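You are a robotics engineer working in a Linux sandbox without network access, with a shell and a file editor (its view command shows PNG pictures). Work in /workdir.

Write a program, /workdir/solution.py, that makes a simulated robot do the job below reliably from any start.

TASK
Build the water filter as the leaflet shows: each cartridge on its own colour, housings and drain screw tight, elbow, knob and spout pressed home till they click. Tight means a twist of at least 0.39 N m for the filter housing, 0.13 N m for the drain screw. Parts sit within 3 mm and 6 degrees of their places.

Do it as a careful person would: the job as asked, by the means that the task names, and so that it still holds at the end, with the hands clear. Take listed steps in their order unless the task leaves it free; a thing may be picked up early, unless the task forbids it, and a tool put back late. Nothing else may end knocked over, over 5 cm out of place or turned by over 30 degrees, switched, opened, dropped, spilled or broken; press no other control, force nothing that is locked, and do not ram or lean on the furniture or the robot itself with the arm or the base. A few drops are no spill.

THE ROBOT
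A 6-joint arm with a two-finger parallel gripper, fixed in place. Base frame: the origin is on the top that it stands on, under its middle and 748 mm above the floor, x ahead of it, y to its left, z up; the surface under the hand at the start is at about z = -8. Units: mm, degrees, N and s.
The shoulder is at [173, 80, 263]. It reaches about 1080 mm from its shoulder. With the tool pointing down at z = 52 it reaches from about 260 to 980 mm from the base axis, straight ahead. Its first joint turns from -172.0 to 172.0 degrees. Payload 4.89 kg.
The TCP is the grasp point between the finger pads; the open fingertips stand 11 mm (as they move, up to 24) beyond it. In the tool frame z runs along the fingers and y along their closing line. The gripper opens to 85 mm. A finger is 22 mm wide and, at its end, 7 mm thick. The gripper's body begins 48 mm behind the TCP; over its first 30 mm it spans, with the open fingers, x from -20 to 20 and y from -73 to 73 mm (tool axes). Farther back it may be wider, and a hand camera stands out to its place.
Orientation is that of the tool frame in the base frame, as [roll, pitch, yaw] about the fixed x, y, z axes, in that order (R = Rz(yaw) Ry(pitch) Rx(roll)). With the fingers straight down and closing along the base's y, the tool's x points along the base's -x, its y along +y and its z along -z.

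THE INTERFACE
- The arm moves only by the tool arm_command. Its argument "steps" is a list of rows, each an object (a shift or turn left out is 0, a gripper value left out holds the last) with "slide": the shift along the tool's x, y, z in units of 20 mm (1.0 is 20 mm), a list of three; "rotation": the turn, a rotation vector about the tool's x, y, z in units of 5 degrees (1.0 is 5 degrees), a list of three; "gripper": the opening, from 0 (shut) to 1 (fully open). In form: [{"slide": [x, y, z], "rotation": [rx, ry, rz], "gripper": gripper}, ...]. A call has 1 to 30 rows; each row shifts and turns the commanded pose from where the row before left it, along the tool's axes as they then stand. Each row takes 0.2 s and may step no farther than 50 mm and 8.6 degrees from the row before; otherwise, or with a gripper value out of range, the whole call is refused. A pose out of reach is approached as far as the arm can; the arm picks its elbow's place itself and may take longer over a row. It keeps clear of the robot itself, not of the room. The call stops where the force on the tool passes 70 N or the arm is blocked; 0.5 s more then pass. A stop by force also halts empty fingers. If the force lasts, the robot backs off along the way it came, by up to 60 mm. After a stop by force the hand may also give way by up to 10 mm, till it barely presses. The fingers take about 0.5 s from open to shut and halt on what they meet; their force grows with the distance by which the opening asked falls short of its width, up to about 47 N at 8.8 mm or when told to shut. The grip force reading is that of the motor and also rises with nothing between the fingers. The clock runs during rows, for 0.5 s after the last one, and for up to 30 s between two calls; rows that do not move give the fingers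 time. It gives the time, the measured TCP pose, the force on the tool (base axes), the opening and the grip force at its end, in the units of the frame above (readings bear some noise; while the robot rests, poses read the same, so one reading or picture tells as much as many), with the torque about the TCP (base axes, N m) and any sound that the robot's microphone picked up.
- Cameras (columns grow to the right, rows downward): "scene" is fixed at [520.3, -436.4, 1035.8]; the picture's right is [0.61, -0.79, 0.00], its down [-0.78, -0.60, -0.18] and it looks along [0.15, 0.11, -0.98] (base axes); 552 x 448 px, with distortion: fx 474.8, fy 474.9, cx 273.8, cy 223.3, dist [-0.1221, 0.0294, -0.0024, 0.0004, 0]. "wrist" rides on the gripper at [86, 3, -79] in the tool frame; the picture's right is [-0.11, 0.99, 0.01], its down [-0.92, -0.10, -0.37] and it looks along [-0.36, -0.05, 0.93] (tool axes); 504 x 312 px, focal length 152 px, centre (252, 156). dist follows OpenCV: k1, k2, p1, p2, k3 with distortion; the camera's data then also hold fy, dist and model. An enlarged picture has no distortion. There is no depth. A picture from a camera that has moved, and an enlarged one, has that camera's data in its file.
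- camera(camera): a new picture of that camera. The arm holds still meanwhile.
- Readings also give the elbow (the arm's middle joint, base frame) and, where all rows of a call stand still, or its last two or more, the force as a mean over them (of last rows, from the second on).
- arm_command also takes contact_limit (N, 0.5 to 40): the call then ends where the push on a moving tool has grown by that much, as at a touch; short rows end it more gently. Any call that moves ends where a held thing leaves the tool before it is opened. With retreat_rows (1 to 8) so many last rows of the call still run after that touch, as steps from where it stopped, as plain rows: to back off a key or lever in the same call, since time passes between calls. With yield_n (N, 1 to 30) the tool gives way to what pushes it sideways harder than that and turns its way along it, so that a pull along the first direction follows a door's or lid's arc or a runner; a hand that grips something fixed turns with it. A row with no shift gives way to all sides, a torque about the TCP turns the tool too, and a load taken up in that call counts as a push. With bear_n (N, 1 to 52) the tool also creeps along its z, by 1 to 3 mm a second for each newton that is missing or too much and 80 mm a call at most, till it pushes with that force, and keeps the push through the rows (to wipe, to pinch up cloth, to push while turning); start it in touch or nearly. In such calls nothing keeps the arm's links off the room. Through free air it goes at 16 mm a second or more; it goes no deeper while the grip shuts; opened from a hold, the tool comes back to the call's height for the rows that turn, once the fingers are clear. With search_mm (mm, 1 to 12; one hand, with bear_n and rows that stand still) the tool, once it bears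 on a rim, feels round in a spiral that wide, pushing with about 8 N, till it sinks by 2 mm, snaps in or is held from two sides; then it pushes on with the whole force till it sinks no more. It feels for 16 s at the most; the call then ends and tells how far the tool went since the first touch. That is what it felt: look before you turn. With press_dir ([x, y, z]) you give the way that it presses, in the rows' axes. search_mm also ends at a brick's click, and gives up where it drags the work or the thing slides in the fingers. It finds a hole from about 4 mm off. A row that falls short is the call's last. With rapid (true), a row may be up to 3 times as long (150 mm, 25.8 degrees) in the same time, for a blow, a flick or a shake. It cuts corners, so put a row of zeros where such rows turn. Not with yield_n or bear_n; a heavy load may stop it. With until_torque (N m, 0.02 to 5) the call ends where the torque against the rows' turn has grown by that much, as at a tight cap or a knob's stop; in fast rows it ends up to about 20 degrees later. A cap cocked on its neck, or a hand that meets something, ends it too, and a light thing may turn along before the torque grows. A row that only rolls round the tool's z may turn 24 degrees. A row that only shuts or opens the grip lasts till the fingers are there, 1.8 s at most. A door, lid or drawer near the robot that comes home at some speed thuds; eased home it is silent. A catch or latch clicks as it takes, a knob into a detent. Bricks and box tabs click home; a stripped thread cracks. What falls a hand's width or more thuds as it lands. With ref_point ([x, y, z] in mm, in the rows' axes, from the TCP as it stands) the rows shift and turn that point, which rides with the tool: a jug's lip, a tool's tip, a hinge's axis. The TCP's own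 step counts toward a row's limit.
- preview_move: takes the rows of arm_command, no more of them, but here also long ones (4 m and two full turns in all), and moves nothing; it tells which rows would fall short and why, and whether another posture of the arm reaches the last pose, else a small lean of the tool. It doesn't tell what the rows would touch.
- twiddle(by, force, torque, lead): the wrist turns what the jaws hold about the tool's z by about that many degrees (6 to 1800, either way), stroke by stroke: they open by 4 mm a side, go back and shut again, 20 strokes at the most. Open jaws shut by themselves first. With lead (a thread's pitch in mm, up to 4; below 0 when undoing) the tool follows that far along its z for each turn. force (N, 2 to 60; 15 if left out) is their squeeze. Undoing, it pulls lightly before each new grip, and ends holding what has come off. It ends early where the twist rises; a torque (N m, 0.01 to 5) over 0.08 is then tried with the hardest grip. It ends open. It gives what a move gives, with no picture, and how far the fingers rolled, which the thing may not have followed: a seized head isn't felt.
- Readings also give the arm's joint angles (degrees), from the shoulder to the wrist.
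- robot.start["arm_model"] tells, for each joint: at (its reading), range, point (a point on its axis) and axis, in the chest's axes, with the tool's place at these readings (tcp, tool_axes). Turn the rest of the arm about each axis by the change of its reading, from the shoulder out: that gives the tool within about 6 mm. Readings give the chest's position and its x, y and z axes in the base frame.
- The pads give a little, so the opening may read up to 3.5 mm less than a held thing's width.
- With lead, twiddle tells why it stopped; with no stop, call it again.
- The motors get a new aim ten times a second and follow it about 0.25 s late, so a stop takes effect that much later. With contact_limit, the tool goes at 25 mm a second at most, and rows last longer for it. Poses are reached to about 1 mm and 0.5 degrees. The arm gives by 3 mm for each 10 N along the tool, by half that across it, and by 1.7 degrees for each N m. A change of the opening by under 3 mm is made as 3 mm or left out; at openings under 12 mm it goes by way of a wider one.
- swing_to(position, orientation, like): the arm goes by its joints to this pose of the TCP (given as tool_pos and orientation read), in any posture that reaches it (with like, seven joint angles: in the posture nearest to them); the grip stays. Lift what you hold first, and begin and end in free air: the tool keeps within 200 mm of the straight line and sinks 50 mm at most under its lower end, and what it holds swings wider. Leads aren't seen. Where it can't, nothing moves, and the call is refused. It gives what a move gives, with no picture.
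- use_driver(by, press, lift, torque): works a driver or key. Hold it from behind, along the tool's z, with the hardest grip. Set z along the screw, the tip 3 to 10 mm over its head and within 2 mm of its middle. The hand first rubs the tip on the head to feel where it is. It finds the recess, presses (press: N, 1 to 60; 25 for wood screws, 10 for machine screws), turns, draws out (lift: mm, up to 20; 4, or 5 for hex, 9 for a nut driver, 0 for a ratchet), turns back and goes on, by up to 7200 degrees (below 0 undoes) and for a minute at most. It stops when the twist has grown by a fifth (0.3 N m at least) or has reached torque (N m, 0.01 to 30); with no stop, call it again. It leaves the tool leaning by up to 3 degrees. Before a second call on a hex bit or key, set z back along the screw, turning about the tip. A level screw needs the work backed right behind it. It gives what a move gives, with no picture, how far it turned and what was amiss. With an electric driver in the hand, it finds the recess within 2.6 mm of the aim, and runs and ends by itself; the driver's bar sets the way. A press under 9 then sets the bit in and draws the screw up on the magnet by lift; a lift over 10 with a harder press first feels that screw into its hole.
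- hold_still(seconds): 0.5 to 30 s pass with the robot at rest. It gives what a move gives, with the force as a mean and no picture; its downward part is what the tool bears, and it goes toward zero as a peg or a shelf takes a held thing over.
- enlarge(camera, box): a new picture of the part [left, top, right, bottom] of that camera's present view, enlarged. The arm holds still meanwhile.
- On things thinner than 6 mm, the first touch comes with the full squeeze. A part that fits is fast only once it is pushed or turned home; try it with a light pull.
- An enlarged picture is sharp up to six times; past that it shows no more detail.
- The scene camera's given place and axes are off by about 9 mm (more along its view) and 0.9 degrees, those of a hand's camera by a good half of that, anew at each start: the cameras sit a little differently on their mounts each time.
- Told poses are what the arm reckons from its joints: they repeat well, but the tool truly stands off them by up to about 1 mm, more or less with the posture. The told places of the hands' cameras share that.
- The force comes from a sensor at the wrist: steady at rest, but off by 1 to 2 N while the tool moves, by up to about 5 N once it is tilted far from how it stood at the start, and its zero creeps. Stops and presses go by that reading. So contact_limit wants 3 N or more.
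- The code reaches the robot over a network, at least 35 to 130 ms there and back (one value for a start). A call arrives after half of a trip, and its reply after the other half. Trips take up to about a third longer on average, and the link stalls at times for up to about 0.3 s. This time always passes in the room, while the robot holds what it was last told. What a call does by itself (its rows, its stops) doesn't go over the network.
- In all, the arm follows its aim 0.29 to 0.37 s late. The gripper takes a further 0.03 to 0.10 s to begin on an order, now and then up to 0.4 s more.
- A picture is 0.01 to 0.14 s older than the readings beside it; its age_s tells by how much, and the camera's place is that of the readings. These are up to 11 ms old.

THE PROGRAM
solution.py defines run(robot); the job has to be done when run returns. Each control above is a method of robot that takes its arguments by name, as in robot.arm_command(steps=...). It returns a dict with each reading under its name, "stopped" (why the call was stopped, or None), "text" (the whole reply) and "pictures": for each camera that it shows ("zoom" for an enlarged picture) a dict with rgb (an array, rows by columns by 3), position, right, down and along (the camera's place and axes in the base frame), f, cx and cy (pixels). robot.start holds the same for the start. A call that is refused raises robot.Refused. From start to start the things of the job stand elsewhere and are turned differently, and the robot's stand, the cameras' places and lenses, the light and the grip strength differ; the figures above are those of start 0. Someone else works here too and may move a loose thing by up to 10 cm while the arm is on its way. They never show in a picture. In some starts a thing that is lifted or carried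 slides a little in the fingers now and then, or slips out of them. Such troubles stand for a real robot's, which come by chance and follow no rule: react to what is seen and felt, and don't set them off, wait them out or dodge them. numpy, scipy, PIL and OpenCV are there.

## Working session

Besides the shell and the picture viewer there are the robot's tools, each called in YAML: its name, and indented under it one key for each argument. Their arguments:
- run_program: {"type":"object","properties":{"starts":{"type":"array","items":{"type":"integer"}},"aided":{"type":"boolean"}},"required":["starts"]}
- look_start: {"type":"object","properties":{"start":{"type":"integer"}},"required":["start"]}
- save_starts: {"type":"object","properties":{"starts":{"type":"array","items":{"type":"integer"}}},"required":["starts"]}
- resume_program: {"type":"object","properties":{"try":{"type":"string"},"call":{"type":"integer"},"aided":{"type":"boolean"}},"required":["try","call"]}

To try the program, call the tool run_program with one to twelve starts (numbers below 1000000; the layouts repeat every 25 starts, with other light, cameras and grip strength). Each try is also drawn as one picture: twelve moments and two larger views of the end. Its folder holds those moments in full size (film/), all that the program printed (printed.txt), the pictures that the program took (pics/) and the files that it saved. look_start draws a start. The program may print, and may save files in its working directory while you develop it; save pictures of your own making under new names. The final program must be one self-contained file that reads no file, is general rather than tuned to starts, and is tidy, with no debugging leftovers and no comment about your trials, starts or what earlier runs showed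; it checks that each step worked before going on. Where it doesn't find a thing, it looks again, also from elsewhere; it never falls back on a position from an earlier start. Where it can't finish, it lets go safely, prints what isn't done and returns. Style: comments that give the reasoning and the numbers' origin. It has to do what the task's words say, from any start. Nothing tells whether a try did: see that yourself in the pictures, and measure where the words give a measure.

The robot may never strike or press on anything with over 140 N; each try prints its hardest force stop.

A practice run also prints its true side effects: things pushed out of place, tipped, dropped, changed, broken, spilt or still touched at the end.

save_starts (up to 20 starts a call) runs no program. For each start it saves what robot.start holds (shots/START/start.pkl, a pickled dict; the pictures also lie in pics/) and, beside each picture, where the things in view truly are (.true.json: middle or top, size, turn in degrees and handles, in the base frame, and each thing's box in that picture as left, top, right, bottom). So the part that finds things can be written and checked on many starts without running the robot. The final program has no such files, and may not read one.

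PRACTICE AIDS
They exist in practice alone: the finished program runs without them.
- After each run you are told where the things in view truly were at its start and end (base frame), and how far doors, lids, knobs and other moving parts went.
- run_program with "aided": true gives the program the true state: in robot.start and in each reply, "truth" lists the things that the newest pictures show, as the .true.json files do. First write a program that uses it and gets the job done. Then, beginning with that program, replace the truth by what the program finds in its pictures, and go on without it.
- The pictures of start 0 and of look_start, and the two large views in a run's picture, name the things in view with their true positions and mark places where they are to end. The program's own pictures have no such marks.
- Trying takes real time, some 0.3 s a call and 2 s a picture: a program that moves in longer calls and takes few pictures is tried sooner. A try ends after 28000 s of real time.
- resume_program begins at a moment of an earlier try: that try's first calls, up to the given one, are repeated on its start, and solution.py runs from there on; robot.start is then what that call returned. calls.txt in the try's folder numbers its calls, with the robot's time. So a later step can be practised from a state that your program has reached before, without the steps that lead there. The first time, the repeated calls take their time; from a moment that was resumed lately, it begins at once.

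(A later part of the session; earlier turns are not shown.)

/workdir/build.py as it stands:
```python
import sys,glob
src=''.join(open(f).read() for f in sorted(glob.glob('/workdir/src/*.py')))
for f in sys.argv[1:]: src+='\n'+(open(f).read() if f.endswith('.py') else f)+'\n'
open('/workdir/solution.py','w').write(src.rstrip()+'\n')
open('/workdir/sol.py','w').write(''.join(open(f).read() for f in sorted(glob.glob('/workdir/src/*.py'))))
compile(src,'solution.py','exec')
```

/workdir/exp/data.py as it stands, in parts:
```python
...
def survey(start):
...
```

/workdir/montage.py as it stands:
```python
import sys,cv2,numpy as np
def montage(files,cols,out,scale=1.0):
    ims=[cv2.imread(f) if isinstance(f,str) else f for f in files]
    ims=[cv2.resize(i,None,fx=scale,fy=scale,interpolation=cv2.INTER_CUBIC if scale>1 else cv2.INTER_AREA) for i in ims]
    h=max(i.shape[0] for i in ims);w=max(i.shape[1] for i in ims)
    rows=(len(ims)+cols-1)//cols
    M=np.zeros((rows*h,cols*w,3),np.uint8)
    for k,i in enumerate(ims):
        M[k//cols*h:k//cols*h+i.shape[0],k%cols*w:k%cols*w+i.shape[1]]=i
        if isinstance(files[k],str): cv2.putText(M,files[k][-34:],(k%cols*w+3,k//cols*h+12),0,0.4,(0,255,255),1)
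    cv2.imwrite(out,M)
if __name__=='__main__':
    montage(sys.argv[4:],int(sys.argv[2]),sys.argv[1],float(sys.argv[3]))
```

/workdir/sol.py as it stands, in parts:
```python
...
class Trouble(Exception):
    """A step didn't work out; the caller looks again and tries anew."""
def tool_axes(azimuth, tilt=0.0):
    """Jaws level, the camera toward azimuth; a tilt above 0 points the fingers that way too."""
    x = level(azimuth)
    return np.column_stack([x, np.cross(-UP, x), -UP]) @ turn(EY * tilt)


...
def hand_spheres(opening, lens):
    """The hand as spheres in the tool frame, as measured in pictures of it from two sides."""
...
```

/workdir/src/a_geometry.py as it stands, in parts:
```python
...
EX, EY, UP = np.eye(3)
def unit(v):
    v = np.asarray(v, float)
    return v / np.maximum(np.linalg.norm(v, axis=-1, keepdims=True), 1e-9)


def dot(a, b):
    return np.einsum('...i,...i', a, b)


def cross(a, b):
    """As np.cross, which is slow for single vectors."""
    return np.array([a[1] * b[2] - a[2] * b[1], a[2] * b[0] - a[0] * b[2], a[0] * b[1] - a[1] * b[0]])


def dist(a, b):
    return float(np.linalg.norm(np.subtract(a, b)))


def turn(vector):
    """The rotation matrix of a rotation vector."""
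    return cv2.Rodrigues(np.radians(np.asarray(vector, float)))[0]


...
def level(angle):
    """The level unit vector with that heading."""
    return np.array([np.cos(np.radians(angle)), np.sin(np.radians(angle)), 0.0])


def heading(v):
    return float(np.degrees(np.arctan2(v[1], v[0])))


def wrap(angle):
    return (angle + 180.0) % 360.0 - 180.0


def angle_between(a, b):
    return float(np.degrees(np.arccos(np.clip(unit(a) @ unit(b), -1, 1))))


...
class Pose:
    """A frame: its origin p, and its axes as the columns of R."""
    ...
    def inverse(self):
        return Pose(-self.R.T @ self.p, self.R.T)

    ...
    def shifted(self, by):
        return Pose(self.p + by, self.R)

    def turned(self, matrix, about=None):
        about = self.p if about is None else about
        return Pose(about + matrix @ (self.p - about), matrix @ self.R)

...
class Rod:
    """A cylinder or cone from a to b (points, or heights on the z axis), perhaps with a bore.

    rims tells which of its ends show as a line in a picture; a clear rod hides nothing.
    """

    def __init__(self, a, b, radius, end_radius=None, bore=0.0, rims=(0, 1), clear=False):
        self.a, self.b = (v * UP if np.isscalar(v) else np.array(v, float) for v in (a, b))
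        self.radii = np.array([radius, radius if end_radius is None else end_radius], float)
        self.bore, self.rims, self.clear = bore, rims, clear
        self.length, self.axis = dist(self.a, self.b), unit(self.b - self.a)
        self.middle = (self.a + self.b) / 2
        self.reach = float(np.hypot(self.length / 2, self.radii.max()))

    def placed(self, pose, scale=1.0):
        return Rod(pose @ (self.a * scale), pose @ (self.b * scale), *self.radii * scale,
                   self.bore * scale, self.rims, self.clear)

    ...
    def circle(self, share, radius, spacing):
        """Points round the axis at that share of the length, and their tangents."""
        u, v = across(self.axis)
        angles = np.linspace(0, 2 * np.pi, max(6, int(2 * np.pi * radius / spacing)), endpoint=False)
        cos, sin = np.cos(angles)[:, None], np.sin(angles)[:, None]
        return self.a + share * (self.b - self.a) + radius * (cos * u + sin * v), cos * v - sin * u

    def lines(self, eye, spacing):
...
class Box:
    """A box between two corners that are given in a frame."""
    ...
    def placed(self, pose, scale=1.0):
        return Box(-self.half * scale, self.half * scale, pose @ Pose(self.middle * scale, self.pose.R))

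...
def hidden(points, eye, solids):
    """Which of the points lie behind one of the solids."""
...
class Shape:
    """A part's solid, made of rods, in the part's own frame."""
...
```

View /workdir/tmp/m1.png

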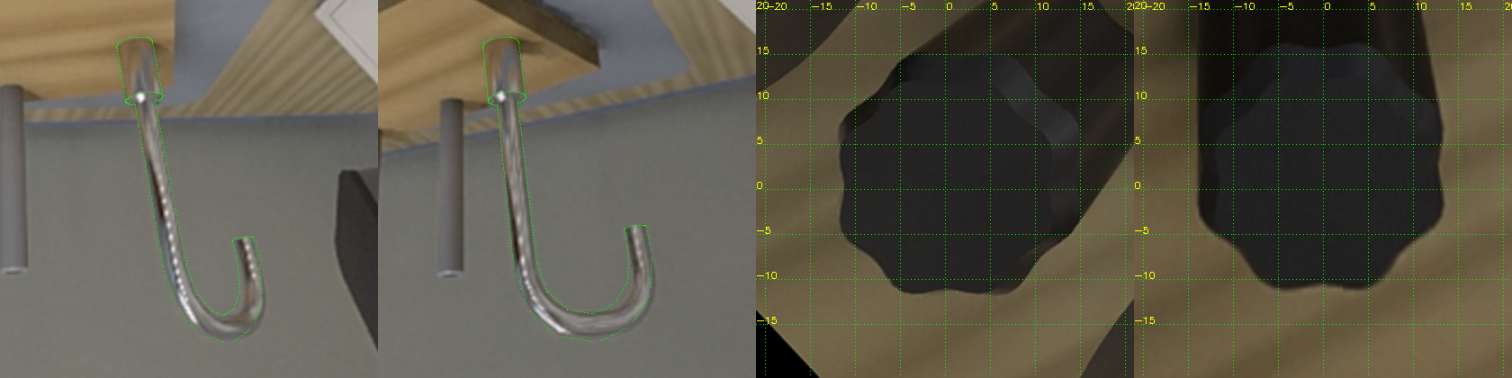

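```bash
cd /workdir
python3 - <<'E'
s=open('src/a_geometry.py').read()
s=s.replace('''    rims tells which of its ends show as a line in a picture; a clear rod hides nothing.
''','''    rims tells which of its ends show as a line in a picture; a clear rod hides nothing; lobes is
    the share by which the radius swells and shrinks, eight times round.
''').replace("rims=(0, 1), clear=False):","rims=(0, 1), clear=False, lobes=0.0):").replace("self.bore, self.rims, self.clear = bore, rims, clear","self.bore, self.rims, self.clear, self.lobes = bore, rims, clear, lobes").replace("self.rims, self.clear)","self.rims, self.clear, self.lobes)")
s=s.replace('''        cos, sin = np.cos(angles)[:, None], np.sin(angles)[:, None]
        return self.a + share * (self.b - self.a) + radius * (cos * u + sin * v), cos * v - sin * u
''','''        angles = angles[:, None]
        out, along = np.cos(angles) * u + np.sin(angles) * v, np.cos(angles) * v - np.sin(angles) * u
        return (self.a + share * (self.b - self.a) + radius * (1 - self.lobes * np.cos(8 * angles)) * out,
                along + 8 * self.lobes * np.sin(8 * angles) * out)
''')
open('src/a_geometry.py','w').write(s)
E
cat > src/c_parts.py <<'E'
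# --------------------------------------------------------------------------------------------------
# The kit. Its sizes were measured in close pictures and are given for a base plate 240 mm long;
# the whole kit scales with the plate, which is measured anew each time.
# --------------------------------------------------------------------------------------------------

PLATE = Box((-120, -60, 0), (120, 60, 26.6))
PLATE_TOP, DISC_TOP, PORT_TOP, BOSS_TOP = 26.6, 37.2, 38.1, 42.0
BOSS_PITCH, BOSS_RADIUS = 76.0, 22.4
BOSSES = [np.array([x, 23.73, 0]) for x in (0, -BOSS_PITCH, BOSS_PITCH)]
PORTS = [np.array([x, -39.69, 0]) for x in (-100, -38, 38, 100)]
BOSS_RODS = [Rod(PLATE_TOP, BOSS_TOP, 22.0, bore=19.1, rims=(1,)),
             Rod(DISC_TOP - 0.4, DISC_TOP, 16.8, bore=10.0, rims=(1,))]
PORT_RODS = [Rod(PLATE_TOP, PORT_TOP, 9.45, rims=(1,))]
BASE_RODS = ([rod.placed(Pose(at)) for at in BOSSES for rod in BOSS_RODS]
             + [rod.placed(Pose(at)) for at in PORTS for rod in PORT_RODS])

# The rings wait on a ridge, the tubes and the spout in a rack; heights are over the table.
RIDGE_TOP = 10.6
RACK = Box((-113, -57, 0), (113, 57, 15.3))
RACK_TUBES = np.array([(x, -36.5, 3.3) for x in (-93, -31, 31)])
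RACK_SPOUT = np.array([93.5, 0, 6.0])

# A leaflet is a board that leans back, and doesn't scale with the kit.
BOARD_WIDTH, BOARD_HEIGHT, BOARD_LEAN = 389.0, 279.0, 28.0


def lying(height, roll=0.0):
    """A part's pose on its side, its axis along x at that height."""
    return Pose(height * UP, turn(EY * 90) @ turn(UP * roll))


def upturned(height):
    return Pose(height * UP, turn(EY * 180))


class Kind:
    """A kind of part, in its own frame: z up its axis from its foot.

    tone: how it stands out in a picture, at the height and radius that core gives.
    rests: its poses on a flat top. period: the turn about z after which it looks the same, 0 if
    it is round. grips: (x, z, width, closing) for the point between the pads and the heading of
    their closing line, None where any will do.
    """

    def __init__(self, name, rods, tone, core, rests, grips, period=0, two_ended=False):
        self.name, self.rods, self.tone, self.core = name, rods, tone, core
        self.rests, self.grips, self.period, self.two_ended = rests, grips, period, two_ended


def cartridge(colour, tone):
    return Kind(colour + ' cartridge', [Rod(0, 81.5, 18, bore=6.8)], tone, (60, 9), [Pose(), lying(18)],
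                [(0, 70, 36, None), (0, 58, 36, None)], two_ended=True)


HOOK = [(22.2 - 22.2 * np.cos(a), 0, 100.3 + 22.2 * np.sin(a)) for a in np.linspace(0, np.pi, 7)]

RING = Kind('seal ring', [Rod(1.05, 3.45, 26.2, bore=22.8)], 'red', (2.3, 24.5), [Pose()],
            [(24.5, 2.3, 4.5, 0)], two_ended=True)
TUBE = Kind('core tube', [Rod(0, 95, 6.05, bore=3.75)], None, (48, 0), [Pose(), lying(6)],
            [(0, 80, 12.2, None), (0, 66, 12.2, None)], two_ended=True)
CARTRIDGES = [cartridge('white', 'light'), cartridge('black', 'dark'), cartridge('orange', 'yellow')]
HOUSING = Kind('housing', [Rod(0, 12.5, 26.3, bore=23.4), Rod(12.5, 92, 25.4, rims=(), clear=True),
                           Rod(92, 96.7, 25.4, 19, rims=(), clear=True), Rod(96.7, 110, 16.5)],
               'light', (103, 5), [Pose(), lying(25.8), upturned(110)],
               [(0, 108.5, 33.2, None), (0, 76, 50.6, None), (0, 55, 50.6, None)])
SCREW = Kind('drain screw', [Rod(0, 10.1, 4.5, rims=(0,)), Rod(10.1, 22.2, 10)], 'yellow', (16, 3),
             [Pose(), lying(10), upturned(23)], [(0, 19, 19.8, None)])
KNOB = Kind('knob', [Rod(0, 10.9, 4.5, rims=(0,)), Rod(10.9, 24.8, 12, lobes=0.05),
                     Rod(24.8, 27.2, 12, 10.2, rims=(1,), lobes=0.05)], 'dark', (18, 3),
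            [Pose(), lying(12.2), upturned(27.2)], [(0, 22, 24.7, None)], period=45)
# On its side the elbow rolls by 6 degrees, till its outlet touches the table.
ELBOW = Kind('elbow', [Rod(0, 10.2, 4.5, rims=(0,)), Rod(10.2, 31, 8.1, rims=(0,)), Rod(31, 33.6, 8.1, 5.4),
                       Rod((0, 0, 24.5), (18.9, 0, 24.5), 6.3, rims=(1,))], 'light', (23, 2),
             [lying(7.8, 84), lying(7.8, -84), upturned(33.6), Pose()],
             [(6.7, 24.5, 29.5, 0)], period=360)
SPOUT = Kind('spout', [Rod(0, 10, 4.5, rims=(0,)), Rod(10, 35, 7.9), Rod(35, 100.3, 4.25, rims=())]
             + [Rod(a, b, 4.25, rims=()) for a, b in zip(HOOK, HOOK[1:])]
             + [Rod(HOOK[-1], (44.4, 0, 91), 4.25, rims=(1,))], None, (60, 0),
             [lying(7, 86), lying(7, -86)],
             [(0, 100, 8.5, 90), (0, 82, 8.5, None), (0, 62, 8.5, None)], period=360)


E
cat > src/d_vision.py <<'E'
# --------------------------------------------------------------------------------------------------
# Vision. Light, colours and exposure vary, so parts are told by their outlines and by how they
# stand out from what is round them, never by a fixed colour.
# --------------------------------------------------------------------------------------------------

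# Each tone as a function of the logarithms of red, green and blue, so that gain drops out.
TONES = {'light': lambda r, g, b: np.minimum(np.minimum(r, g), b),
         'dark': lambda r, g, b: -np.maximum(np.maximum(r, g), b),
         'red': lambda r, g, b: r - g,
         'yellow': lambda r, g, b: 0.7 * g - b}
DIRECTIONS = 8


def sample(image, pixels, mode=cv2.INTER_LINEAR):
    """The image at an array of (column, row); OpenCV takes under 32768 of them in a line."""
    flat = np.clip(pixels, -9, 9999).astype(np.float32).reshape(1, -1, 2)
    values = [cv2.remap(image, flat[:, first:first + 32000], None, mode)[0]
              for first in range(0, flat.shape[1], 32000)]
    return np.concatenate(values or [image[0, :0]]).reshape(pixels.shape[:-1] + image.shape[2:])


class Shot:
    """A picture of the hand's camera, with the hand (spheres in the base frame) masked out."""

    def __init__(self, picture, hand, correction):
        axes = np.column_stack([picture['right'], picture['down'], picture['along']])
        self.told = Pose(picture['position'], Rotation.from_matrix(axes).as_matrix())
        self.told_focus = picture['f']
        self.centre = np.array([picture['cx'], picture['cy']]) - 0.5
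        self.correct(correction)
        self.rgb = cv2.GaussianBlur(picture['rgb'].astype(np.float32), (0, 0), 0.8)
        self.slopes = [cv2.Sobel(self.rgb, -1, *order, scale=1 / 8) for order in ((1, 0), (0, 1))]
        # Most of a picture is flat, so its weaker slopes tell the grain.
        self.grain = max(0.7, float(np.percentile(np.linalg.norm(self.slopes[0][::4, ::4], axis=2), 35)))
        self.open = self.beside(hand)
        self.maps = {}

    def correct(self, correction):
        """Apply the camera's true offset (3), turn (3) and change of focal length (percent)."""
        self.camera = self.told @ Pose(correction[:3], turn(correction[3:6]))
        self.eye = self.camera.p
        self.focus = self.told_focus * (1 + correction[6] / 100)

    def beside(self, hand):
        """A mask of the pixels that the hand leaves open; it is worked out for every sixth."""
        rows, columns = self.rgb.shape[:2]
        rays = self.rays(np.stack(np.meshgrid(np.arange(2.5, columns, 6), np.arange(2.5, rows, 6)), axis=-1))
        hand = hand[self.camera.local(hand[:, :3])[:, 2] > hand[:, 3]]
        toward = hand[:, :3] - self.eye
        free = np.all(rays @ toward.T < np.sqrt(dot(toward, toward) - hand[:, 3] ** 2), axis=-1)
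        mask = cv2.resize(free.astype(np.uint8), (columns, rows), interpolation=cv2.INTER_NEAREST)
        return cv2.erode(mask, np.ones((7, 7), np.uint8), borderValue=0)

    def project(self, points):
        local = self.camera.local(points)
        return self.centre + self.focus * local[..., :2] / np.maximum(local[..., 2:], 1e-3)

    def rays(self, pixels):
        flat = (pixels - self.centre) / self.focus
        return unit(np.concatenate([flat, np.ones_like(flat[..., :1])], axis=-1)) @ self.camera.R.T

    def pixel_size(self, point):
        return dist(point, self.eye) / self.focus

    def shows(self, points):
        return sample(self.open, self.project(points), cv2.INTER_NEAREST) > 0

    def contrast(self, tone):
        """How far each pixel stands out in that tone from the ground, 75 pixels round it."""
        if tone not in self.maps:
            value = cv2.blur(TONES[tone](*cv2.split(np.log(self.rgb + 8))), (3, 3))
            ground = cv2.morphologyEx(cv2.blur(value, (9, 9)), cv2.MORPH_OPEN, np.ones((75, 75), np.uint8))
            self.maps[tone] = np.clip(value - ground, 0, 0.6)
        return self.maps[tone]

    def line_map(self):
        """For each direction, stacked: how plainly a line of it passes within 2 pixels."""
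        if 'lines' not in self.maps:
            right, down = self.slopes
            cos, sin = dot(right, right) - dot(down, down), 2 * dot(right, down)
            power = np.hypot(cos, sin) + 1e-6
            weight = 255 * power / (power + np.float32(5 * self.grain) ** 2)
            layers = []
            for angle in np.linspace(0, 2 * np.pi, DIRECTIONS, endpoint=False, dtype=np.float32):
                match = np.maximum(-(cos * np.cos(angle) + sin * np.sin(angle)) / power, 0)
                layers.append(cv2.dilate((weight * match * match).astype(np.uint8), np.ones((5, 5), np.uint8)))
            self.maps['lines'] = np.stack(layers) * self.open
        return self.maps['lines']

    def outline(self, shape, pose, spacing, solids=()):
        """The points of a part's outline that this picture shows, and their directions in it."""
        points, tangents = shape.outline(pose, self.eye, spacing)
        seen = self.shows(points) & ~hidden(points, self.eye, solids)
        points, tangents = points[seen], tangents[seen]
        return points, unit(self.project(points + 0.1 * tangents) - self.project(points))


class Edges:
    """The edges that a picture shows within reach (in mm) of a part's outline."""

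    def __init__(self, shot, shape, pose, reach, solids=()):
        self.shot, self.size = shot, shot.pixel_size(pose @ shape.middle)
        spacing = max(2.5 * self.size, 1.0)
        points, along = shot.outline(shape, pose, spacing, solids)
        normals = along[:, ::-1] * (1, -1)
        span = max(1.5, reach / self.size)
        step = max(0.5, span / 16)
        offsets = step * np.arange(-np.ceil(span / step) - 1, np.ceil(span / step) + 2)
        pixels = shot.project(points)[:, None] + offsets[:, None] * normals[:, None]
        slopes = np.stack([sample(slope, pixels) for slope in shot.slopes], axis=-1)
        crossing, running = (np.linalg.norm(dot(slopes, way[:, None, None]), axis=2) for way in (normals, along))
        before, here, after = crossing[:, :-2], crossing[:, 1:-1], crossing[:, 2:]
        # An edge is a peak that runs within 27 degrees of the outline; the nearer one is preferred.
        peaks = (here > before) & (here >= after) & (here > 2 * running[:, 1:-1]) & (here > 2.5 * shot.grain)
        merit = peaks * np.sqrt(here) * np.exp(-0.8 * (offsets[1:-1] / span) ** 2)
        rows = np.flatnonzero(peaks.any(axis=1))
        best = rows, merit[rows].argmax(axis=1)
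        between = 0.5 * (before - after)[best] / (before - 2 * here + after)[best]
        self.points, self.normals = points[rows], normals[rows]
        self.pixels = pixels[:, 1:-1][best] + (step * between)[:, None] * self.normals
        self.sought, self.length = len(points), len(points) * spacing
        self.tolerance = 0.35 + 0.6 * self.size

    def misses(self, motion=Pose()):
        """How far the outline, so moved, is from these edges, in mm."""
        return dot(self.shot.project(motion @ self.points) - self.pixels, self.normals) * self.size


def robust_step(misses, start, spread, soft):
    """A Gauss-Newton step that makes the misses small, discounting those well over soft.

    The unknowns stand at start, and are drawn to zero with the given standard deviations.
    """
    now = misses(0 * start)
    slopes = np.column_stack([(misses(1e-3 * way) - now) / 1e-3 for way in np.eye(len(start))])
    prior = np.diag(1 / np.square(spread))
    step = 0 * start
    for _ in range(6):
        # Neighbouring edge points err alike, so each counts as a tenth of a measurement.
        weights = 0.1 / (soft ** 2 + (now + slopes @ step) ** 2)
        step = -np.linalg.solve(slopes.T * weights @ slopes + prior, slopes.T @ (weights * now) + prior @ start)
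    return step


def fit(shape, pose, shots, spread, reach=4.0, solids=(), frame=None):
    """Pull a part's outline onto the edges in the pictures.

    spread: how freely it shifts along and turns about the axes of frame, by default level axes
    through its middle. Gives its pose, and the share of the outline in view that lies on edges.
    """
    frame = frame or Pose(pose @ shape.middle)
    guess, change = pose, np.zeros(6)

    def motion(x):
        return frame @ Pose(x[:3], turn(x[3:])) @ frame.inverse()

    for span in np.geomspace(reach, 0.8, 2 + int(2 * np.log(max(reach, 1)))):
        found = [Edges(shot, shape, pose, span, solids) for shot in shots]
        tolerance = np.concatenate([np.full(len(edges.points), edges.tolerance) for edges in found])
        undo = motion(change).inverse()

        def misses(step):
            moved = motion(change + step) @ undo
            return np.concatenate([edges.misses(moved) for edges in found])

        step = robust_step(misses, change, spread, np.maximum(span / 3, tolerance / 2))
        hits = np.sum(np.abs(misses(step)) < tolerance)
        change = change + step
        pose = motion(change) @ guess
    # The ten added points keep a scrap of outline from passing for the whole.
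    return pose, hits / (sum(edges.sought for edges in found) + 10)


def ground_grid(centre, radius, height, spacing=3.5):
    """Level points that fill a circle."""
    steps = np.arange(-radius, radius + 1e-6, spacing)
    x, y = (values.ravel() for values in np.meshgrid(steps, steps))
    return np.c_[x + centre[0], y + centre[1], np.full(len(x), height)][np.hypot(x, y) <= radius]


def standing_out(shots, tone, points, solids=()):
    """The mean contrast at the points, over the pictures that show them."""
    total, count = np.zeros((2, len(points)))
    for shot in shots:
        seen = shot.shows(points) & ~hidden(points, shot.eye, solids)
        total += seen * sample(shot.contrast(tone), shot.project(points))
        count += seen
    return total / np.maximum(count, min(len(shots), 1.5))


def line_scores(shape, pose, shifts, shots, solids=()):
    """How well the part's outline lies on lines, for each of these shifts of its pose."""
    total, count = np.zeros(len(shifts)), 12
    for shot in shots:
        points, along = shot.outline(shape, pose, np.clip(shape.reach / 8, 3, 7), solids)
        layers = np.round(np.arctan2(along[:, 1], along[:, 0]) / np.pi * DIRECTIONS).astype(int) % DIRECTIONS
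        lines = shot.line_map()
        pixels = np.clip(shot.project(points + shifts[:, None]) + 0.5, 0, np.array(lines.shape[:0:-1]) - 1)
        total += lines[layers, pixels[..., 1].astype(int), pixels[..., 0].astype(int)].sum(axis=1) / 255
        count += len(points)
    return total / count


def top_view(shot, image, corner, size, spacing):
    """The image laid onto a level square that begins at the corner; x runs along its columns."""
    steps = np.arange(0, size, spacing)
    x, y = np.meshgrid(steps, steps)
    return sample(image, shot.project(corner + np.stack([x, y, 0 * x], axis=-1)))


def peaks_of(image, window, count):
    """The (column, row) of the highest local maxima."""
    rows, columns = np.nonzero((image == ndimage.maximum_filter(image, window)) & (image > 0))
    return np.c_[columns, rows][np.argsort(-image[rows, columns])[:count]]


def base_guesses(shot):
    """Poses and scales of the base, from pairs of bull's-eyes such as its bosses make."""
    # The table is about level with the robot's foot, which puts the bosses near this height.
    corner, spacing = np.array([-200, -1000, 40.0]), 1.5
    view = top_view(shot, np.log(shot.rgb[..., 2] + 8) * shot.open, corner, 2000, spacing)[:, :900]
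    slope = cv2.Sobel(view, -1, 1, 0) + 1j * cv2.Sobel(view, -1, 0, 1)
    doubled = (slope ** 2 / (np.abs(slope) ** 2 + 0.2)).astype(np.complex64)
    x, y = np.meshgrid(*[spacing * np.arange(-18, 19)] * 2)
    pattern = np.exp(2j * np.arctan2(y, x)) * (np.abs(np.hypot(x, y) - 16) < 11)
    roundness = cv2.filter2D(doubled.real, -1, pattern.real) + cv2.filter2D(doubled.imag, -1, pattern.imag)
    centres = corner + spacing * np.c_[peaks_of(roundness, 21, 7), np.zeros(7)]
    for middle, end in itertools.permutations(centres, 2):
        scale = dist(middle, end) / BOSS_PITCH
        if 0.85 < scale < 1.4:
            for yaw in heading(end - middle) + np.array([0, 180]):
                axes = turn(UP * yaw)
                yield Pose(middle - axes @ (BOSSES[0] + 39 * UP) * scale, axes), scale


def calibrate(pose, scale, shots, correction, reaches):
    """Fit the base's pose and scale together with the camera's error, from views of the base."""
    # The camera's error is told to be about 5 mm and 0.5 degrees; the base may be anywhere.
    spread = np.r_[4, 4, 4, 0.5, 0.5, 0.5, 1.0, np.full(5, 50.0)]
    for reach in reaches:
        found = []
        for shot in shots:
            shot.correct(correction)
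            shape = Shape(BASE_RODS, scale)
            # Each view is matched on its own first: they don't agree until the camera is known.
            shifts = ground_grid((0, 0), reach, 0, 1.5)
            near = pose.shifted(shifts[line_scores(shape, pose, shifts, [shot]).argmax()]) if reach > 3 else pose
            near, share = fit(shape, near, [shot], (9, 9, 9, 0.01, 0.01, 3), min(reach, 2.5))
            if share > 0.4:
                edges = Edges(shot, shape, near, 0.8)
                edges.points = near.local(edges.points)
                found.append(edges)
        if len(found) < 2:
            raise Trouble('the base shows in too few views')

        def moved(x):
            return pose.shifted(x[7:10]).turned(turn(UP * x[10]))

        def misses(x):
            for edges in found:
                edges.shot.correct(correction + x[:7])
            grown = Pose(moved(x).p, moved(x).R * (1 + x[11] / 100))
            return np.concatenate([edges.misses(grown) for edges in found])

        soft = np.concatenate([np.full(len(edges.points), edges.tolerance / 2) for edges in found])
        step = robust_step(misses, np.r_[correction, np.zeros(5)], spread, np.maximum(soft, reach / 15))
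        pose, scale, correction = moved(step), scale * (1 + step[11] / 100), correction + step[:7]
    for shot in shots:
        shot.correct(correction)
    return pose, scale, correction


def find_base(shots):
    """The likeliest pose and scale of the base, and the share of its outline that is there."""
    best = (None, 1.0, 0.0)
    for shot in shots:
        for pose, scale in base_guesses(shot):
            pose, share = fit(Shape(BASE_RODS, scale), pose, [shot], (9, 9, 9, 0.01, 0.01, 3))
            if share > best[2] and shot.shows(pose @ (np.array(PORTS + BOSSES) * scale)).sum() >= 5:
                best = pose, scale, share
    return best


E
python3 build.py && cat > exp/t1.py <<'E'
import sys,time,pickle; sys.path+=['.','exp']
from sol import *; from data import *
np.set_printoptions(precision=2,suppress=True,linewidth=200)
STARTS=list(range(100,116))+[117,122]
def load(st,corr=np.zeros(7)):
    P,C,T=survey(st); out=[]
    h,r,t=(5,480,-10) if st<106 else (5,420,0)
    tool=Pose(level(h)*r+UP*(400 if st<106 else 420),tool_axes(h+180,t))
    cam=lambda p:Pose(p['position'],np.column_stack([p['right'],p['down'],p['along']]))
    lens=tool.inverse()@cam(P[0]); H=hand_spheres(85,lens)
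    for p in P+C: out.append(Shot(p,np.c_[(cam(p)@lens.inverse())@H[:,:3],H[:,3]],corr))
    return out[:3],out[3:],T
if __name__=='__main__':
  R={}
  for st in STARTS:
    P,C,T=load(st); t=time.time(); b=[x for x in T if 'base' in x['name']][0]
    pose,s,sh=find_base(P); t1=time.time()
    p1,s1,c1=calibrate(pose,s,P,np.zeros(7),(18,6,2))
    p2,s2,c2=calibrate(p1,s1,P+C,c1,(9,2,1))
    R[st]=(p2.p,p2.R,s2,c2)
    print(st,'%.2f'%sh,(p1.p-p2.p).round(1),'%.3f %.3f %.3f'%(s1,s2,b['size'][0]/240),(p2.p-[*b['centre'][:2],b['foot_top_z'][0]]).round(1),'%.1f'%wrap(heading(p2.x)-b['yaw']),c2,[round(float(fit(Shape(BASE_RODS,s2),p2,[x],[.01]*6,1)[1]),2) for x in P+C],'%.1f %.1f'%(t1-t,time.time()-t1))
  pickle.dump(R,open('tmp/cal.pkl','wb'))
E
python3 exp/t1.py
```

```text
100 0.87 [ 1.9 -0.5 -3.7] 1.177 1.173 1.179 [-1.  -0.6  1. ] -0.1 [-0.19 -0.36 -2.53 -0.07  0.31  0.01  0.05] [0.87, 0.87, 0.85, 0.88, 0.82, 0.83] 1.2 0.7
101 0.87 [ 1.8 -0.8 -4.3] 1.204 1.200 1.204 [ 0.1 -0.2  0.3] -0.3 [ 0.43 -5.43 -6.22  0.03  0.39  0.2   0.  ] [0.85, 0.85, 0.87, 0.86, 0.81, 0.79] 1.5 0.7
102 0.85 [ 0.  -0.7 -2. ] 1.182 1.181 1.188 [-0.5 -0.2 -0.7] -0.3 [ 2.17 -0.72 -0.39 -0.31 -0.69  0.08  0.09] [0.83, 0.86, 0.84, 0.86, 0.81, 0.8] 1.2 0.7
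103 0.84 [ 3.9 -0.9 -9.6] 1.192 1.185 1.192 [0.3 0.5 0.1] -0.4 [ 2.77  4.68 -7.35 -0.33 -0.43 -0.03  0.14] [0.85, 0.82, 0.63, 0.82, 0.85, 0.78] 1.3 0.7
104 0.85 [-2.2  0.5  3.6] 1.160 1.162 1.171 [-1.1 -0.   0.9] -0.2 [ 5.27 -2.02  4.31  0.36 -0.3   0.45  0.1 ] [0.84, 0.84, 0.81, 0.89, 0.81, 0.82] 1.2 0.7
105 0.86 [ 1.4 -0.8 -2.4] 1.094 1.092 1.096 [-0.9 -0.8  0.6] 0.3 [ 1.06 -1.33 -4.13 -0.25  0.1  -0.02  0.3 ] [0.86, 0.85, 0.85, 0.85, 0.82, 0.79] 1.2 0.8
106 0.88 [ 0.9 -1.  -2.8] 1.181 1.179 1.183 [-0.2 -1.2  0.7] 0.4 [-0.33  2.82 -1.58 -0.17  0.14 -0.44  0.25] [0.75, 0.85, 0.87, 0.85, 0.79, 0.78] 1.0 0.8
107 0.80 [-0.6 -1.   0.4] 1.160 1.160 1.167 [ 0.3 -0.2 -0.1] 0.1 [ 2.82 -3.36 -1.26  0.33 -0.16 -0.35  0.37] [0.83, 0.81, 0.68, 0.82, 0.85, 0.77] 1.1 0.7
108 0.83 [ 2.7 -0.3 -6.1] 1.052 1.046 1.050 [-0.4 -0.   1. ] -0.0 [-0.75 -4.91 -7.2  -0.19  0.1  -0.22  0.16] [0.82, 0.82, 0.73, 0.8, 0.77, 0.75] 1.2 0.7
109 0.78 [ 1.8  0.1 -3.6] 1.077 1.074 1.079 [ 0.1 -0.   0.7] -0.3 [-2.83  3.79 -0.38 -0.79  0.44  0.07  0.2 ] [0.79, 0.77, 0.78, 0.84, 0.82, 0.79] 1.0 0.7
110 0.86 [-2.7  0.5  5. ] 1.039 1.043 1.050 [0.4 0.1 0.1] -0.4 [-5.87 -5.23  4.84 -0.2   0.04  0.07  0.05] [0.83, 0.83, 0.86, 0.86, 0.84, 0.84] 1.1 0.7
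111 0.87 [  8.9  -1.8 -17.1] 1.219 1.202 1.208 [-0.6  0.2 -0.5] 0.2 [  4.     3.67 -12.74   0.06   0.37   0.12   0.  ] [0.63, 0.83, 0.86, 0.84, 0.81, 0.79] 0.9 0.7
112 0.86 [  4.   -2.6 -11.8] 1.051 1.043 1.046 [ 0.1  0.2 -0.2] 0.3 [ 3.43 -5.03 -8.3   0.45 -0.34 -0.43 -0.21] [0.81, 0.84, 0.84, 0.89, 0.82, 0.82] 1.3 0.7
113 0.82 [ 1.6 -0.2 -2.1] 1.134 1.132 1.137 [-0.5 -1.  -0.4] -0.3 [ 2.85 -0.83 -2.09 -0.16 -0.03  0.42  0.25] [0.79, 0.82, 0.87, 0.86, 0.81, 0.8] 1.2 0.7
114 0.87 [ 1.  -0.1 -3.4] 1.177 1.175 1.179 [-0.9 -0.4 -1.1] 0.5 [-4.81  3.65  1.74  0.01  0.03 -0.43 -0.1 ] [0.86, 0.8, 0.83, 0.86, 0.83, 0.8] 1.2 0.7
115 0.86 [ 2.3 -0.3 -7.1] 1.170 1.163 1.167 [ 0.8 -0.7 -1.6] 0.2 [ 0.66 -1.66 -4.63  0.43 -0.28  0.41 -0.25] [0.86, 0.84, 0.83, 0.85, 0.82, 0.79] 1.1 0.7
117 0.86 [ 0.2  0.  -1.1] 1.042 1.041 1.046 [ 0.7 -0.7  0.1] -0.1 [ 2.99  4.36  1.03 -0.01  0.19  0.24  0.18] [0.86, 0.85, 0.75, 0.8, 0.79, 0.82] 1.2 0.7
122 0.81 [ 1.9 -0.  -0.6] 1.156 1.155 1.158 [-1.  -0.6  0.1] -0.1 [ 1.49 -5.48 -1.78 -0.56 -0.18  0.04  0.41] [0.72, 0.81, 0.83, 0.83, 0.82, 0.79] 0.9 0.7
```

```bash
cd /workdir && sed -i 's/spread = np.r_\[4, 4, 4, 0.5, 0.5, 0.5, 1.0,/spread = np.r_[5, 5, 9, 0.5, 0.5, 0.5, 0.5,/' src/d_vision.py && cat > src/e_search.py <<'E'
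# How freely a fit may shift and turn a part: flat on a known top, or anyhow.
RESTING = (9, 9, 0.3, 0.3, 0.3, 20)
LOOSE = (9, 9, 5, 6, 6, 20)


def tone_match(kind, shape, pose, shots, solids=()):
    """The share of a part's surface in view whose colour suits its kind."""
    if kind.tone is None:
        return 1.0
    skin = np.concatenate([rod.skin(3.0) for rod in shape.rods if not rod.clear])
    suits = []
    for shot in shots:
        points = pose @ skin[~hidden(skin, pose.local(shot.eye), shape.rods)]
        points = points[shot.shows(points) & ~hidden(points, shot.eye, solids)]
        suits.append(sample(shot.rgb, shot.project(points)))
    return np.median(np.concatenate(suits), axis=0)


def search(kind, scale, shots, places, rests=None, solids=(), tries=14):
    """Poses where a part of this kind may rest on one of the places, with their merit, best first."""
    shape = Shape(kind.rods, scale)
    height, radius = np.multiply(kind.core, scale)
    finds = []
    for rest in rests or kind.rests:
        # The part turns about its core, so that the colour there holds for every heading.
        rest = Pose(rest.p * scale, rest.R)
        core = rest @ (height * UP)
        rest = rest.shifted(core * (-1, -1, 0))
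        if kind.tone:
            ring = core[2] * UP + radius * np.array([level(angle) for angle in range(0, 360, 72)])
            colour = np.mean([standing_out(shots, kind.tone, places + at) for at in ring], axis=0)
            patches = []
            for _ in range(tries):
                gap = np.linalg.norm(places - places[colour.argmax()], axis=1)
                patches.append(places[gap < 16])
                colour[gap < 26] = 0
        else:
            cells = np.unique(places[:, :2] // 70, axis=0, return_inverse=True)[1].ravel()
            patches = [places[cells == cell] for cell in range(cells.max() + 1)]
        round_from_above = abs(rest.z[2]) > 0.9 and kind.period < 360
        # Headings are so close that no end of the part is off by more than 4 mm.
        sweep = np.linalg.norm((rest @ shape.skin)[:, :2], axis=1).max()
        yaws = [0] if round_from_above else np.arange(0, 180 if kind.two_ended else 360, np.degrees(8 / sweep))
        guesses = []
        for patch in patches:
            middle = patch.mean(axis=0)
            poses = [Pose(middle, turn(UP * yaw)) @ rest for yaw in yaws]
            scores = np.array([line_scores(shape, pose, patch - middle, shots, solids) for pose in poses])
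            yaw, place = np.unravel_index(scores.argmax(), scores.shape)
            guesses.append((scores.max(), poses[yaw].shifted(patch[place] - middle)))
        for coarse, pose in sorted(guesses, key=lambda guess: -guess[0])[:8]:
            pose, share = fit(shape, pose, shots, RESTING, 4.0, solids)
            finds.append((share, pose, coarse, tone_match(kind, shape, pose, shots, solids)))
    return sorted(finds, key=lambda find: -find[0])


E
python3 build.py && cat > exp/t2.py <<'E'
from t1 import *
import warnings; warnings.simplefilter('ignore')
CAL=pickle.load(open('tmp/cal.pkl','rb'))
NAME={'seal ring':'ring','core tube':'tube','white cartridge':'sediment','black cartridge':'carbon','orange cartridge':'resin','housing':'housing','drain screw':'screw','knob':'knob','elbow':'elbow','spout':'spout'}
def one(st):
    p,R,s,c=CAL[st]; B=Pose(p,R); P,C,T=load(st,c); out=[]
    G=ground_grid((0,0),1180,p[2]); hd=np.degrees(np.arctan2(G[:,1],G[:,0])); G=G[(np.linalg.norm(G[:,:2]-p[:2],axis=1)<640)&(np.hypot(*G[:,:2].T)>170)]
    white=np.median(np.concatenate([sample(x.rgb,x.project(B@(s*(np.array(PORTS)+[0,7.5,PORT_TOP])))) for x in P]),axis=0)
    line='%d white %s'%(st,white.round())
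    for kind in [RING,TUBE]+CARTRIDGES+[HOUSING,SCREW,KNOB,ELBOW]:
        t=time.time(); up={RING:RIDGE_TOP,TUBE:3.3}.get(kind,0)*s
        F=search(kind,s,P,G+UP*up,kind.rests[:1 if kind in CARTRIDGES+[TUBE] else 2]); sh=Shape(kind.rods,s)
        TT=[x['centre'] for x in T if NAME[kind.name] in x['name']]
        good=[];bad=[]
        for f in F:
            d=[dist(f[1]@sh.middle,c) for c in TT]
            if d and min(d)<9: good.append((int(np.argmin(d)),f,min(d)))
            elif not d or min(d)>9: bad.append((f,min(d+[999])))
        g=[next(((f,d) for i,f,d in good if i==k),None) for k in range(len(TT))]
        col=lambda f:'' if kind.tone is None else '(%d %d %d)'%tuple(np.nan_to_num(100*f[3]/white))
        line+='\n   %-8s %.1fs '%(NAME[kind.name],time.time()-t)+' '.join('MISS' if x is None else '%.2f%s'%(x[0][0],col(x[0])) for x in g)+' | '+' '.join('%.2f%s@%d'%(f[0],col(f),d) for f,d in bad[:1])
    return line
if __name__=='__main__':
    from multiprocessing import Pool
    cv2.setNumThreads(1)
    for l in Pool(2).imap(one,[int(a) for a in sys.argv[1:]] or STARTS): print(l,flush=True)
E
export OMP_NUM_THREADS=1 OPENBLAS_NUM_THREADS=1; time python3 exp/t2.py 100 107 110 115
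```

```text
100 white [167. 158. 157.]
   ring     0.6s 0.90(70 31 27) 0.87(65 28 24) 0.84(65 28 24) | 0.16(55 55 58)@58
   tube     0.6s 0.56 0.59 0.60 | 0.23@407
   sediment 0.3s MISS | 0.19(63 52 40)@395
   carbon   0.4s 0.88(12 12 13) | 0.18(42 43 44)@313
   resin    0.3s 0.78(58 42 25) | 0.88(12 12 13)@217
   housing  4.5s 0.63(71 71 76) 0.66(68 66 65) MISS | 0.22(43 43 43)@155
   screw    0.8s 0.76(48 35 15) | 0.29(60 64 69)@336
   knob     1.0s 0.70(18 19 19) | 0.28(42 43 44)@282
   elbow    2.1s 0.27(69 70 71) | 0.28(64 64 65)@425
107 white [174. 168. 166.]
   ring     0.6s 0.79(65 29 23) 0.77(63 27 20) 0.79(60 26 20) | 0.15(51 39 21)@165
   tube     0.6s 0.48 0.51 0.53 | 0.25@400
   sediment 0.3s MISS | 0.21(52 52 52)@190
   carbon   0.4s 0.19(12 12 13) | 0.26(45 37 29)@514
   resin    0.4s 0.87(54 30 10) | 0.19(45 40 36)@567
   housing  4.4s MISS 0.20(53 56 58) MISS | 0.24(41 43 48)@95
   screw    0.8s 0.48(32 25 13) | 0.27(49 45 35)@252
   knob     1.0s 0.53(20 20 19) | 0.32(19 19 18)@9
   elbow    2.1s 0.47(54 52 53) | 0.23(77 77 77)@210
110 white [217. 230. 224.]
   ring     0.5s 0.76(73 37 25) 0.71(70 35 23) 0.74(60 31 21) | 0.20(57 54 38)@50
   tube     0.7s 0.50 0.59 0.45 | 0.30@445
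   sediment 0.3s 0.70(53 55 55) | 0.19(88 85 81)@570
   carbon   0.3s 0.93(14 15 17) | 0.21(49 50 50)@278
   resin    0.3s 0.92(56 37 12) | 0.93(14 15 17)@312
   housing  3.9s MISS MISS 0.60(70 69 68) | 0.31(74 74 72)@143
   screw    0.8s MISS | 0.32(49 41 31)@135
   knob     1.0s 0.58(22 23 23) | 0.30(45 39 30)@73
   elbow    1.9s 0.34(65 66 66) | 0.30(64 61 61)@789
115 white [139. 151. 151.]
   ring     0.5s 0.82(69 28 21) 0.82(68 27 21) 0.79(69 28 21) | 0.22(69 50 41)@56
   tube     0.7s 0.61 0.54 MISS | 0.22@83
   sediment 0.3s MISS | 0.16(60 50 37)@277
   carbon   0.3s 0.86(15 14 14) | 0.21(71 69 66)@333
   resin    0.3s 0.84(62 38 11) | 0.29(64 63 59)@364
   housing  4.4s 0.54(71 72 73) MISS 0.55(69 70 71) | 0.19(81 80 78)@341
   screw    0.8s 0.47(38 30 23) | 0.29(64 36 33)@759
   knob     1.0s 0.63(24 23 24) | 0.24(46 45 43)@260
   elbow    2.0s 0.53(79 81 82) | 0.31(76 58 37)@374
real	0m22.284s
user	0m42.177s
sys	0m0.700s
```

```bash
cd /workdir && cat >> src/e_search.py <<'E'
def find_boards(shots, table):
    """The poses of the leaflets: x along the lower edge from its middle, z up the sheet.

    Any long straight edge may be a board's foot; it is one where the paper is lighter than what
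    lies beyond all round the rim.
    """
    corners = np.array([(x * BOARD_WIDTH / 2, 0, z * BOARD_HEIGHT) for x, z in ((-1, 0), (1, 0), (1, 1), (-1, 1))])
    sides = list(zip(corners, np.roll(corners, -1, axis=0)))
    rim = np.concatenate([np.linspace(a, b, 14)[1:-1] for a, b in sides])
    inward = np.repeat([5 * cross(unit(b - a), EY) for a, b in sides], 12, axis=0)
    light = [cv2.blur(np.log(shot.rgb.min(axis=2) + 8), (3, 3)) for shot in shots]

    def merits(pose, shifts):
        total, count = 0.0, 30
        for shot, image in zip(shots, light):
            inner, outer = (pose @ (rim + side * inward) + shifts[:, None] for side in (1, -1))
            seen = shot.shows(inner) & shot.shows(outer)
            step = sample(image, shot.project(inner)) - sample(image, shot.project(outer))
            total, count = total + (seen * np.clip(step / 0.3, -1, 1)).sum(axis=1), count + seen.sum(axis=1)
        return total / count

    guesses = []
    for shot, image in zip(shots, light):
        lines = cv2.createLineSegmentDetector(scale=0.5).detect((75 * image - 170).clip(0, 255).astype(np.uint8))[0]
        for rays in shot.rays(np.reshape([] if lines is None else lines, (-1, 2, 2))):
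            a, b = shot.eye + rays * (table - shot.eye[2]) / rays[:, 2:]
            if rays[:, 2].max() < -0.4 and 90 < dist(a, b) < 1.1 * BOARD_WIDTH:
                along = unit(b - a) * np.sign(cross(b - a, a - shot.eye)[2])
                shifts = np.outer(np.arange(-160, 161, 4), along)
                for lean in BOARD_LEAN + np.array([-2, 0, 2]):
                    pose = Pose((a + b) / 2, turn(UP * heading(along)) @ turn(-EX * lean))
                    scores = merits(pose, shifts)
                    guesses.append((scores.max(), pose.shifted(shifts[scores.argmax()])))
    boards = []
    for merit, pose in sorted(guesses, key=lambda guess: -guess[0]):
        if merit > 0.15 and all(dist(pose.p, other.p) > 0.9 * BOARD_WIDTH for other, _ in boards):
            boards.append((fit(Shape([Rod(a, b, 0.2, rims=()) for a, b in sides]), pose, shots,
                              (9, 9, 2, 3, 3, 3), 6.0)[0], merit))
    return boards


E
python3 build.py && cat > exp/t3.py <<'E'
from t2 import *
from montage import montage
def one(st):
    p,R,s,c=CAL[st]; B=Pose(p,R); P,C,T=load(st,c); t=time.time()
    F=find_boards(P,p[2]); im=P[0].rgb[...,::-1].astype(np.uint8).copy()
    for b,m in F:
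        cv2.polylines(im,[P[0].project(b@np.array([(x*389/2,0,z*279) for x,z in((-1,0),(1,0),(1,1),(-1,1))])).clip(-5000,5000).astype(np.int32)],True,(0,255,0),2)
    return '%d %.1fs '%(st,time.time()-t)+'; '.join('%.2f %s yaw %.0f lean %.1f'%(m,(b.p-p).round(),heading(b.x),angle_between(b.z,UP)) for b,m in F),im[::-1,::-1]
if __name__=='__main__':
    from multiprocessing import Pool
    cv2.setNumThreads(1); ims=[]
    for l,im in Pool(2).imap(one,STARTS): print(l,flush=True); ims.append(np.ascontiguousarray(im))
    montage(ims[2:],4,'tmp/m1.png',0.28)
E
export OMP_NUM_THREADS=1 OPENBLAS_NUM_THREADS=1; time python3 exp/t3.py
```

```text
100 0.8s 0.70 [178.  99.   5.] yaw -53 lean 29.8; 0.55 [-291.  677.   -1.] yaw -50 lean 24.6
101 0.9s 0.48 [ 44. 156.   4.] yaw -48 lean 30.0; 0.38 [-382.  636.   -0.] yaw -45 lean 29.7; 0.19 [  98. -471.   -1.] yaw -135 lean 26.5; 0.17 [-324.  230.   -2.] yaw 122 lean 25.9; 0.17 [-143.  971.    3.] yaw 66 lean 28.5
102 1.0s 0.46 [147.  98.   5.] yaw -46 lean 30.2; 0.36 [-330.  627.   -2.] yaw -45 lean 24.9; 0.22 [ 137. -475.   -0.] yaw -135 lean 26.1; 0.22 [-886. -260.   -0.] yaw 135 lean 25.7; 0.21 [-583. -524.    0.] yaw -135 lean 30.4; 0.21 [ 466. -145.    0.] yaw -134 lean 29.6
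103 1.2s 0.49 [111.  51.   5.] yaw -47 lean 30.1; 0.30 [  56. -503.   -2.] yaw -137 lean 29.0; 0.30 [-371.  599.   -0.] yaw -46 lean 29.7; 0.24 [ 424. -154.   -1.] yaw -137 lean 29.2; 0.21 [ 51. 458.  -1.] yaw -47 lean 25.0; 0.19 [-486. -485.   -0.] yaw -136 lean 25.7; 0.18 [-387.   65.   -0.] yaw -47 lean 29.9; 0.17 [-149.  905.    0.] yaw 73 lean 26.3; 0.16 [402. 241.   5.] yaw -47 lean 31.0; 0.15 [-899. -606.    0.] yaw -133 lean 30.1
104 1.1s 0.42 [173. 114.   8.] yaw -49 lean 30.0; 0.38 [-289.  661.    1.] yaw -48 lean 30.6; 0.27 [ 456. -148.   -0.] yaw -137 lean 25.4; 0.25 [ 138. -437.   -2.] yaw -138 lean 29.0; 0.21 [125. 511.   2.] yaw -49 lean 27.7; 0.21 [-298.  104.   -1.] yaw -48 lean 25.3; 0.18 [-408. -387.   -6.] yaw -140 lean 24.2
105 0.9s 0.50 [154.  67.   5.] yaw -38 lean 30.2; 0.35 [-407.  585.   -0.] yaw -39 lean 29.7; 0.26 [-41. 548.   1.] yaw -38 lean 29.0; 0.22 [-540. -692.    1.] yaw -130 lean 30.4; 0.19 [ 119. -539.   -0.] yaw -125 lean 30.0; 0.16 [-488. -173.   -1.] yaw 141 lean 23.3
106 1.4s 0.42 [206.  75.   5.] yaw -43 lean 30.4; 0.30 [ 255. -420.   -2.] yaw -133 lean 26.3; 0.27 [-565. -664.   -1.] yaw -132 lean 25.1; 0.24 [-53. 611.   0.] yaw 53 lean 25.6; 0.24 [527. 482.   0.] yaw -155 lean 26.2; 0.17 [-222.  985.    1.] yaw 73 lean 26.9; 0.17 [ 521. -127.   -1.] yaw -132 lean 26.2; 0.16 [-634. -245.   -0.] yaw 48 lean 26.0; 0.16 [-238.   13.   -0.] yaw -43 lean 27.7
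107 1.1s 0.59 [162.  81.   0.] yaw -41 lean 29.7; 0.39 [-427.  587.   -1.] yaw -39 lean 25.5; 0.31 [ 182. -431.   -2.] yaw -129 lean 27.8; 0.28 [490. -49.  -3.] yaw -129 lean 29.2; 0.26 [-264.  -43.   -0.] yaw -39 lean 29.1; 0.22 [-579. -734.   -1.] yaw -128 lean 24.8; 0.22 [-173. -445.   -0.] yaw 141 lean 29.4; 0.21 [ 62. 433.  -4.] yaw -38 lean 27.6; 0.17 [-613. -336.   -0.] yaw 120 lean 26.9
108 1.0s 0.60 [197. 101.   5.] yaw -36 lean 30.2; 0.43 [-383.  623.    1.] yaw -40 lean 26.7; 0.31 [ 149. -496.   -3.] yaw -132 lean 26.0; 0.27 [-31. 594.   1.] yaw -40 lean 29.6; 0.26 [-878. -385.   -0.] yaw 137 lean 25.8; 0.23 [ 454. -151.   -1.] yaw -132 lean 25.2; 0.23 [-531. -662.    1.] yaw -132 lean 30.2
109 1.2s 0.48 [120. 171.   8.] yaw -50 lean 30.7; 0.31 [-919. -211.    0.] yaw 132 lean 26.1; 0.25 [-509.   70.    2.] yaw -0 lean 26.1; 0.23 [429. 590.  -1.] yaw -154 lean 27.5; 0.20 [-590. -489.    0.] yaw -139 lean 30.4; 0.20 [-946. -558.    0.] yaw 131 lean 30.2; 0.18 [-129.  587.    1.] yaw 41 lean 25.6; 0.18 [475. 127.   5.] yaw -49 lean 29.5
110 1.0s 0.68 [118. 170.  -0.] yaw -43 lean 29.8; 0.44 [-432.  651.   -0.] yaw -41 lean 29.8; 0.33 [-924. -360.   -1.] yaw 138 lean 25.5; 0.31 [-533. -443.   -1.] yaw 116 lean 24.7; 0.20 [  5. 532.   1.] yaw -42 lean 26.3; 0.18 [-886. -714.   -0.] yaw 140 lean 27.9; 0.17 [-709.  -35.    1.] yaw -0 lean 30.6
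111 1.2s 0.67 [130. 141.   6.] yaw -38 lean 29.8; 0.49 [-428.  641.   -1.] yaw -40 lean 26.1; 0.34 [ 105. -471.   -1.] yaw -131 lean 27.3; 0.27 [-968. -368.   -1.] yaw 138 lean 25.1; 0.24 [-648. -668.    0.] yaw -130 lean 29.9; 0.24 [464. -49.  -2.] yaw -130 lean 26.3; 0.22 [  9. 526.   0.] yaw -40 lean 26.0; 0.16 [-366. -242.    5.] yaw -132 lean 27.5
112 1.1s 0.50 [128. 135.   5.] yaw -41 lean 30.2; 0.43 [-408.  667.   -1.] yaw -41 lean 25.7; 0.36 [-936. -311.   -1.] yaw 135 lean 24.8; 0.27 [-542. -384.   -0.] yaw 116 lean 25.7; 0.19 [367. 395.   1.] yaw -135 lean 26.4; 0.19 [-903. -679.   -1.] yaw 138 lean 29.3; 0.18 [-723.   18.   -0.] yaw -1 lean 26.0
113 1.0s 0.53 [ 65. 145.   5.] yaw -41 lean 30.1; 0.43 [-421.  574.    0.] yaw -39 lean 30.1; 0.30 [140. 588.  -1.] yaw -134 lean 29.5; 0.26 [-585. -743.    1.] yaw -130 lean 28.4; 0.20 [-607. -370.   -0.] yaw 121 lean 29.9
114 1.1s 0.46 [180. 113.   5.] yaw -40 lean 29.9; 0.43 [-365.  631.    0.] yaw -41 lean 26.2; 0.31 [ 200. -415.   -2.] yaw -131 lean 29.0; 0.29 [-537. -420.    2.] yaw 117 lean 29.8; 0.24 [-902. -479.    0.] yaw -140 lean 27.9; 0.23 [ 72. 512.  -1.] yaw -42 lean 25.4; 0.20 [210. 842.   0.] yaw 48 lean 28.3; 0.19 [-720.   31.    0.] yaw 0 lean 26.5; 0.18 [ 469. -110.    0.] yaw -132 lean 28.5; 0.18 [445. 354.  -2.] yaw -139 lean 25.3
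115 1.1s 0.46 [162. 118.  -4.] yaw -45 lean 28.7; 0.39 [-354.  665.   -3.] yaw -46 lean 28.9; 0.27 [ 81. 513.  -2.] yaw -46 lean 27.3; 0.26 [ 131. -414.   -2.] yaw -136 lean 29.5; 0.23 [ 441. -110.    0.] yaw -136 lean 29.0; 0.23 [-544. -498.   -0.] yaw -136 lean 25.8; 0.19 [-602.  -48.    3.] yaw 123 lean 32.7; 0.18 [303. 796.  -0.] yaw 39 lean 25.9
117 1.2s 0.53 [204. 109.   4.] yaw -50 lean 30.1; 0.41 [-255.  682.   -0.] yaw -51 lean 29.8; 0.31 [ 193. -400.   -1.] yaw -140 lean 25.3; 0.25 [151. 504.  -1.] yaw -51 lean 26.4; 0.23 [-541. -489.    0.] yaw -141 lean 26.3; 0.21 [-559.  -38.    3.] yaw 118 lean 31.0; 0.17 [ 471. -168.    1.] yaw -140 lean 30.8; 0.16 [-861. -261.   -0.] yaw 130 lean 26.0
122 1.1s 0.54 [112. 158.   7.] yaw -36 lean 30.3; 0.43 [-458.  622.    0.] yaw -39 lean 28.1; 0.32 [ 155. -458.   -4.] yaw -128 lean 28.8; 0.25 [-593. -663.   -1.] yaw -128 lean 27.1; 0.23 [-14. 533.   4.] yaw -39 lean 30.3; 0.21 [459. -67.  -2.] yaw -128 lean 26.1; 0.16 [449. 356.   1.] yaw -36 lean 30.5; 0.16 [-695. -258.    1.] yaw 52 lean 27.0
real	0m12.574s
user	0m23.428s
sys	0m0.866s
```

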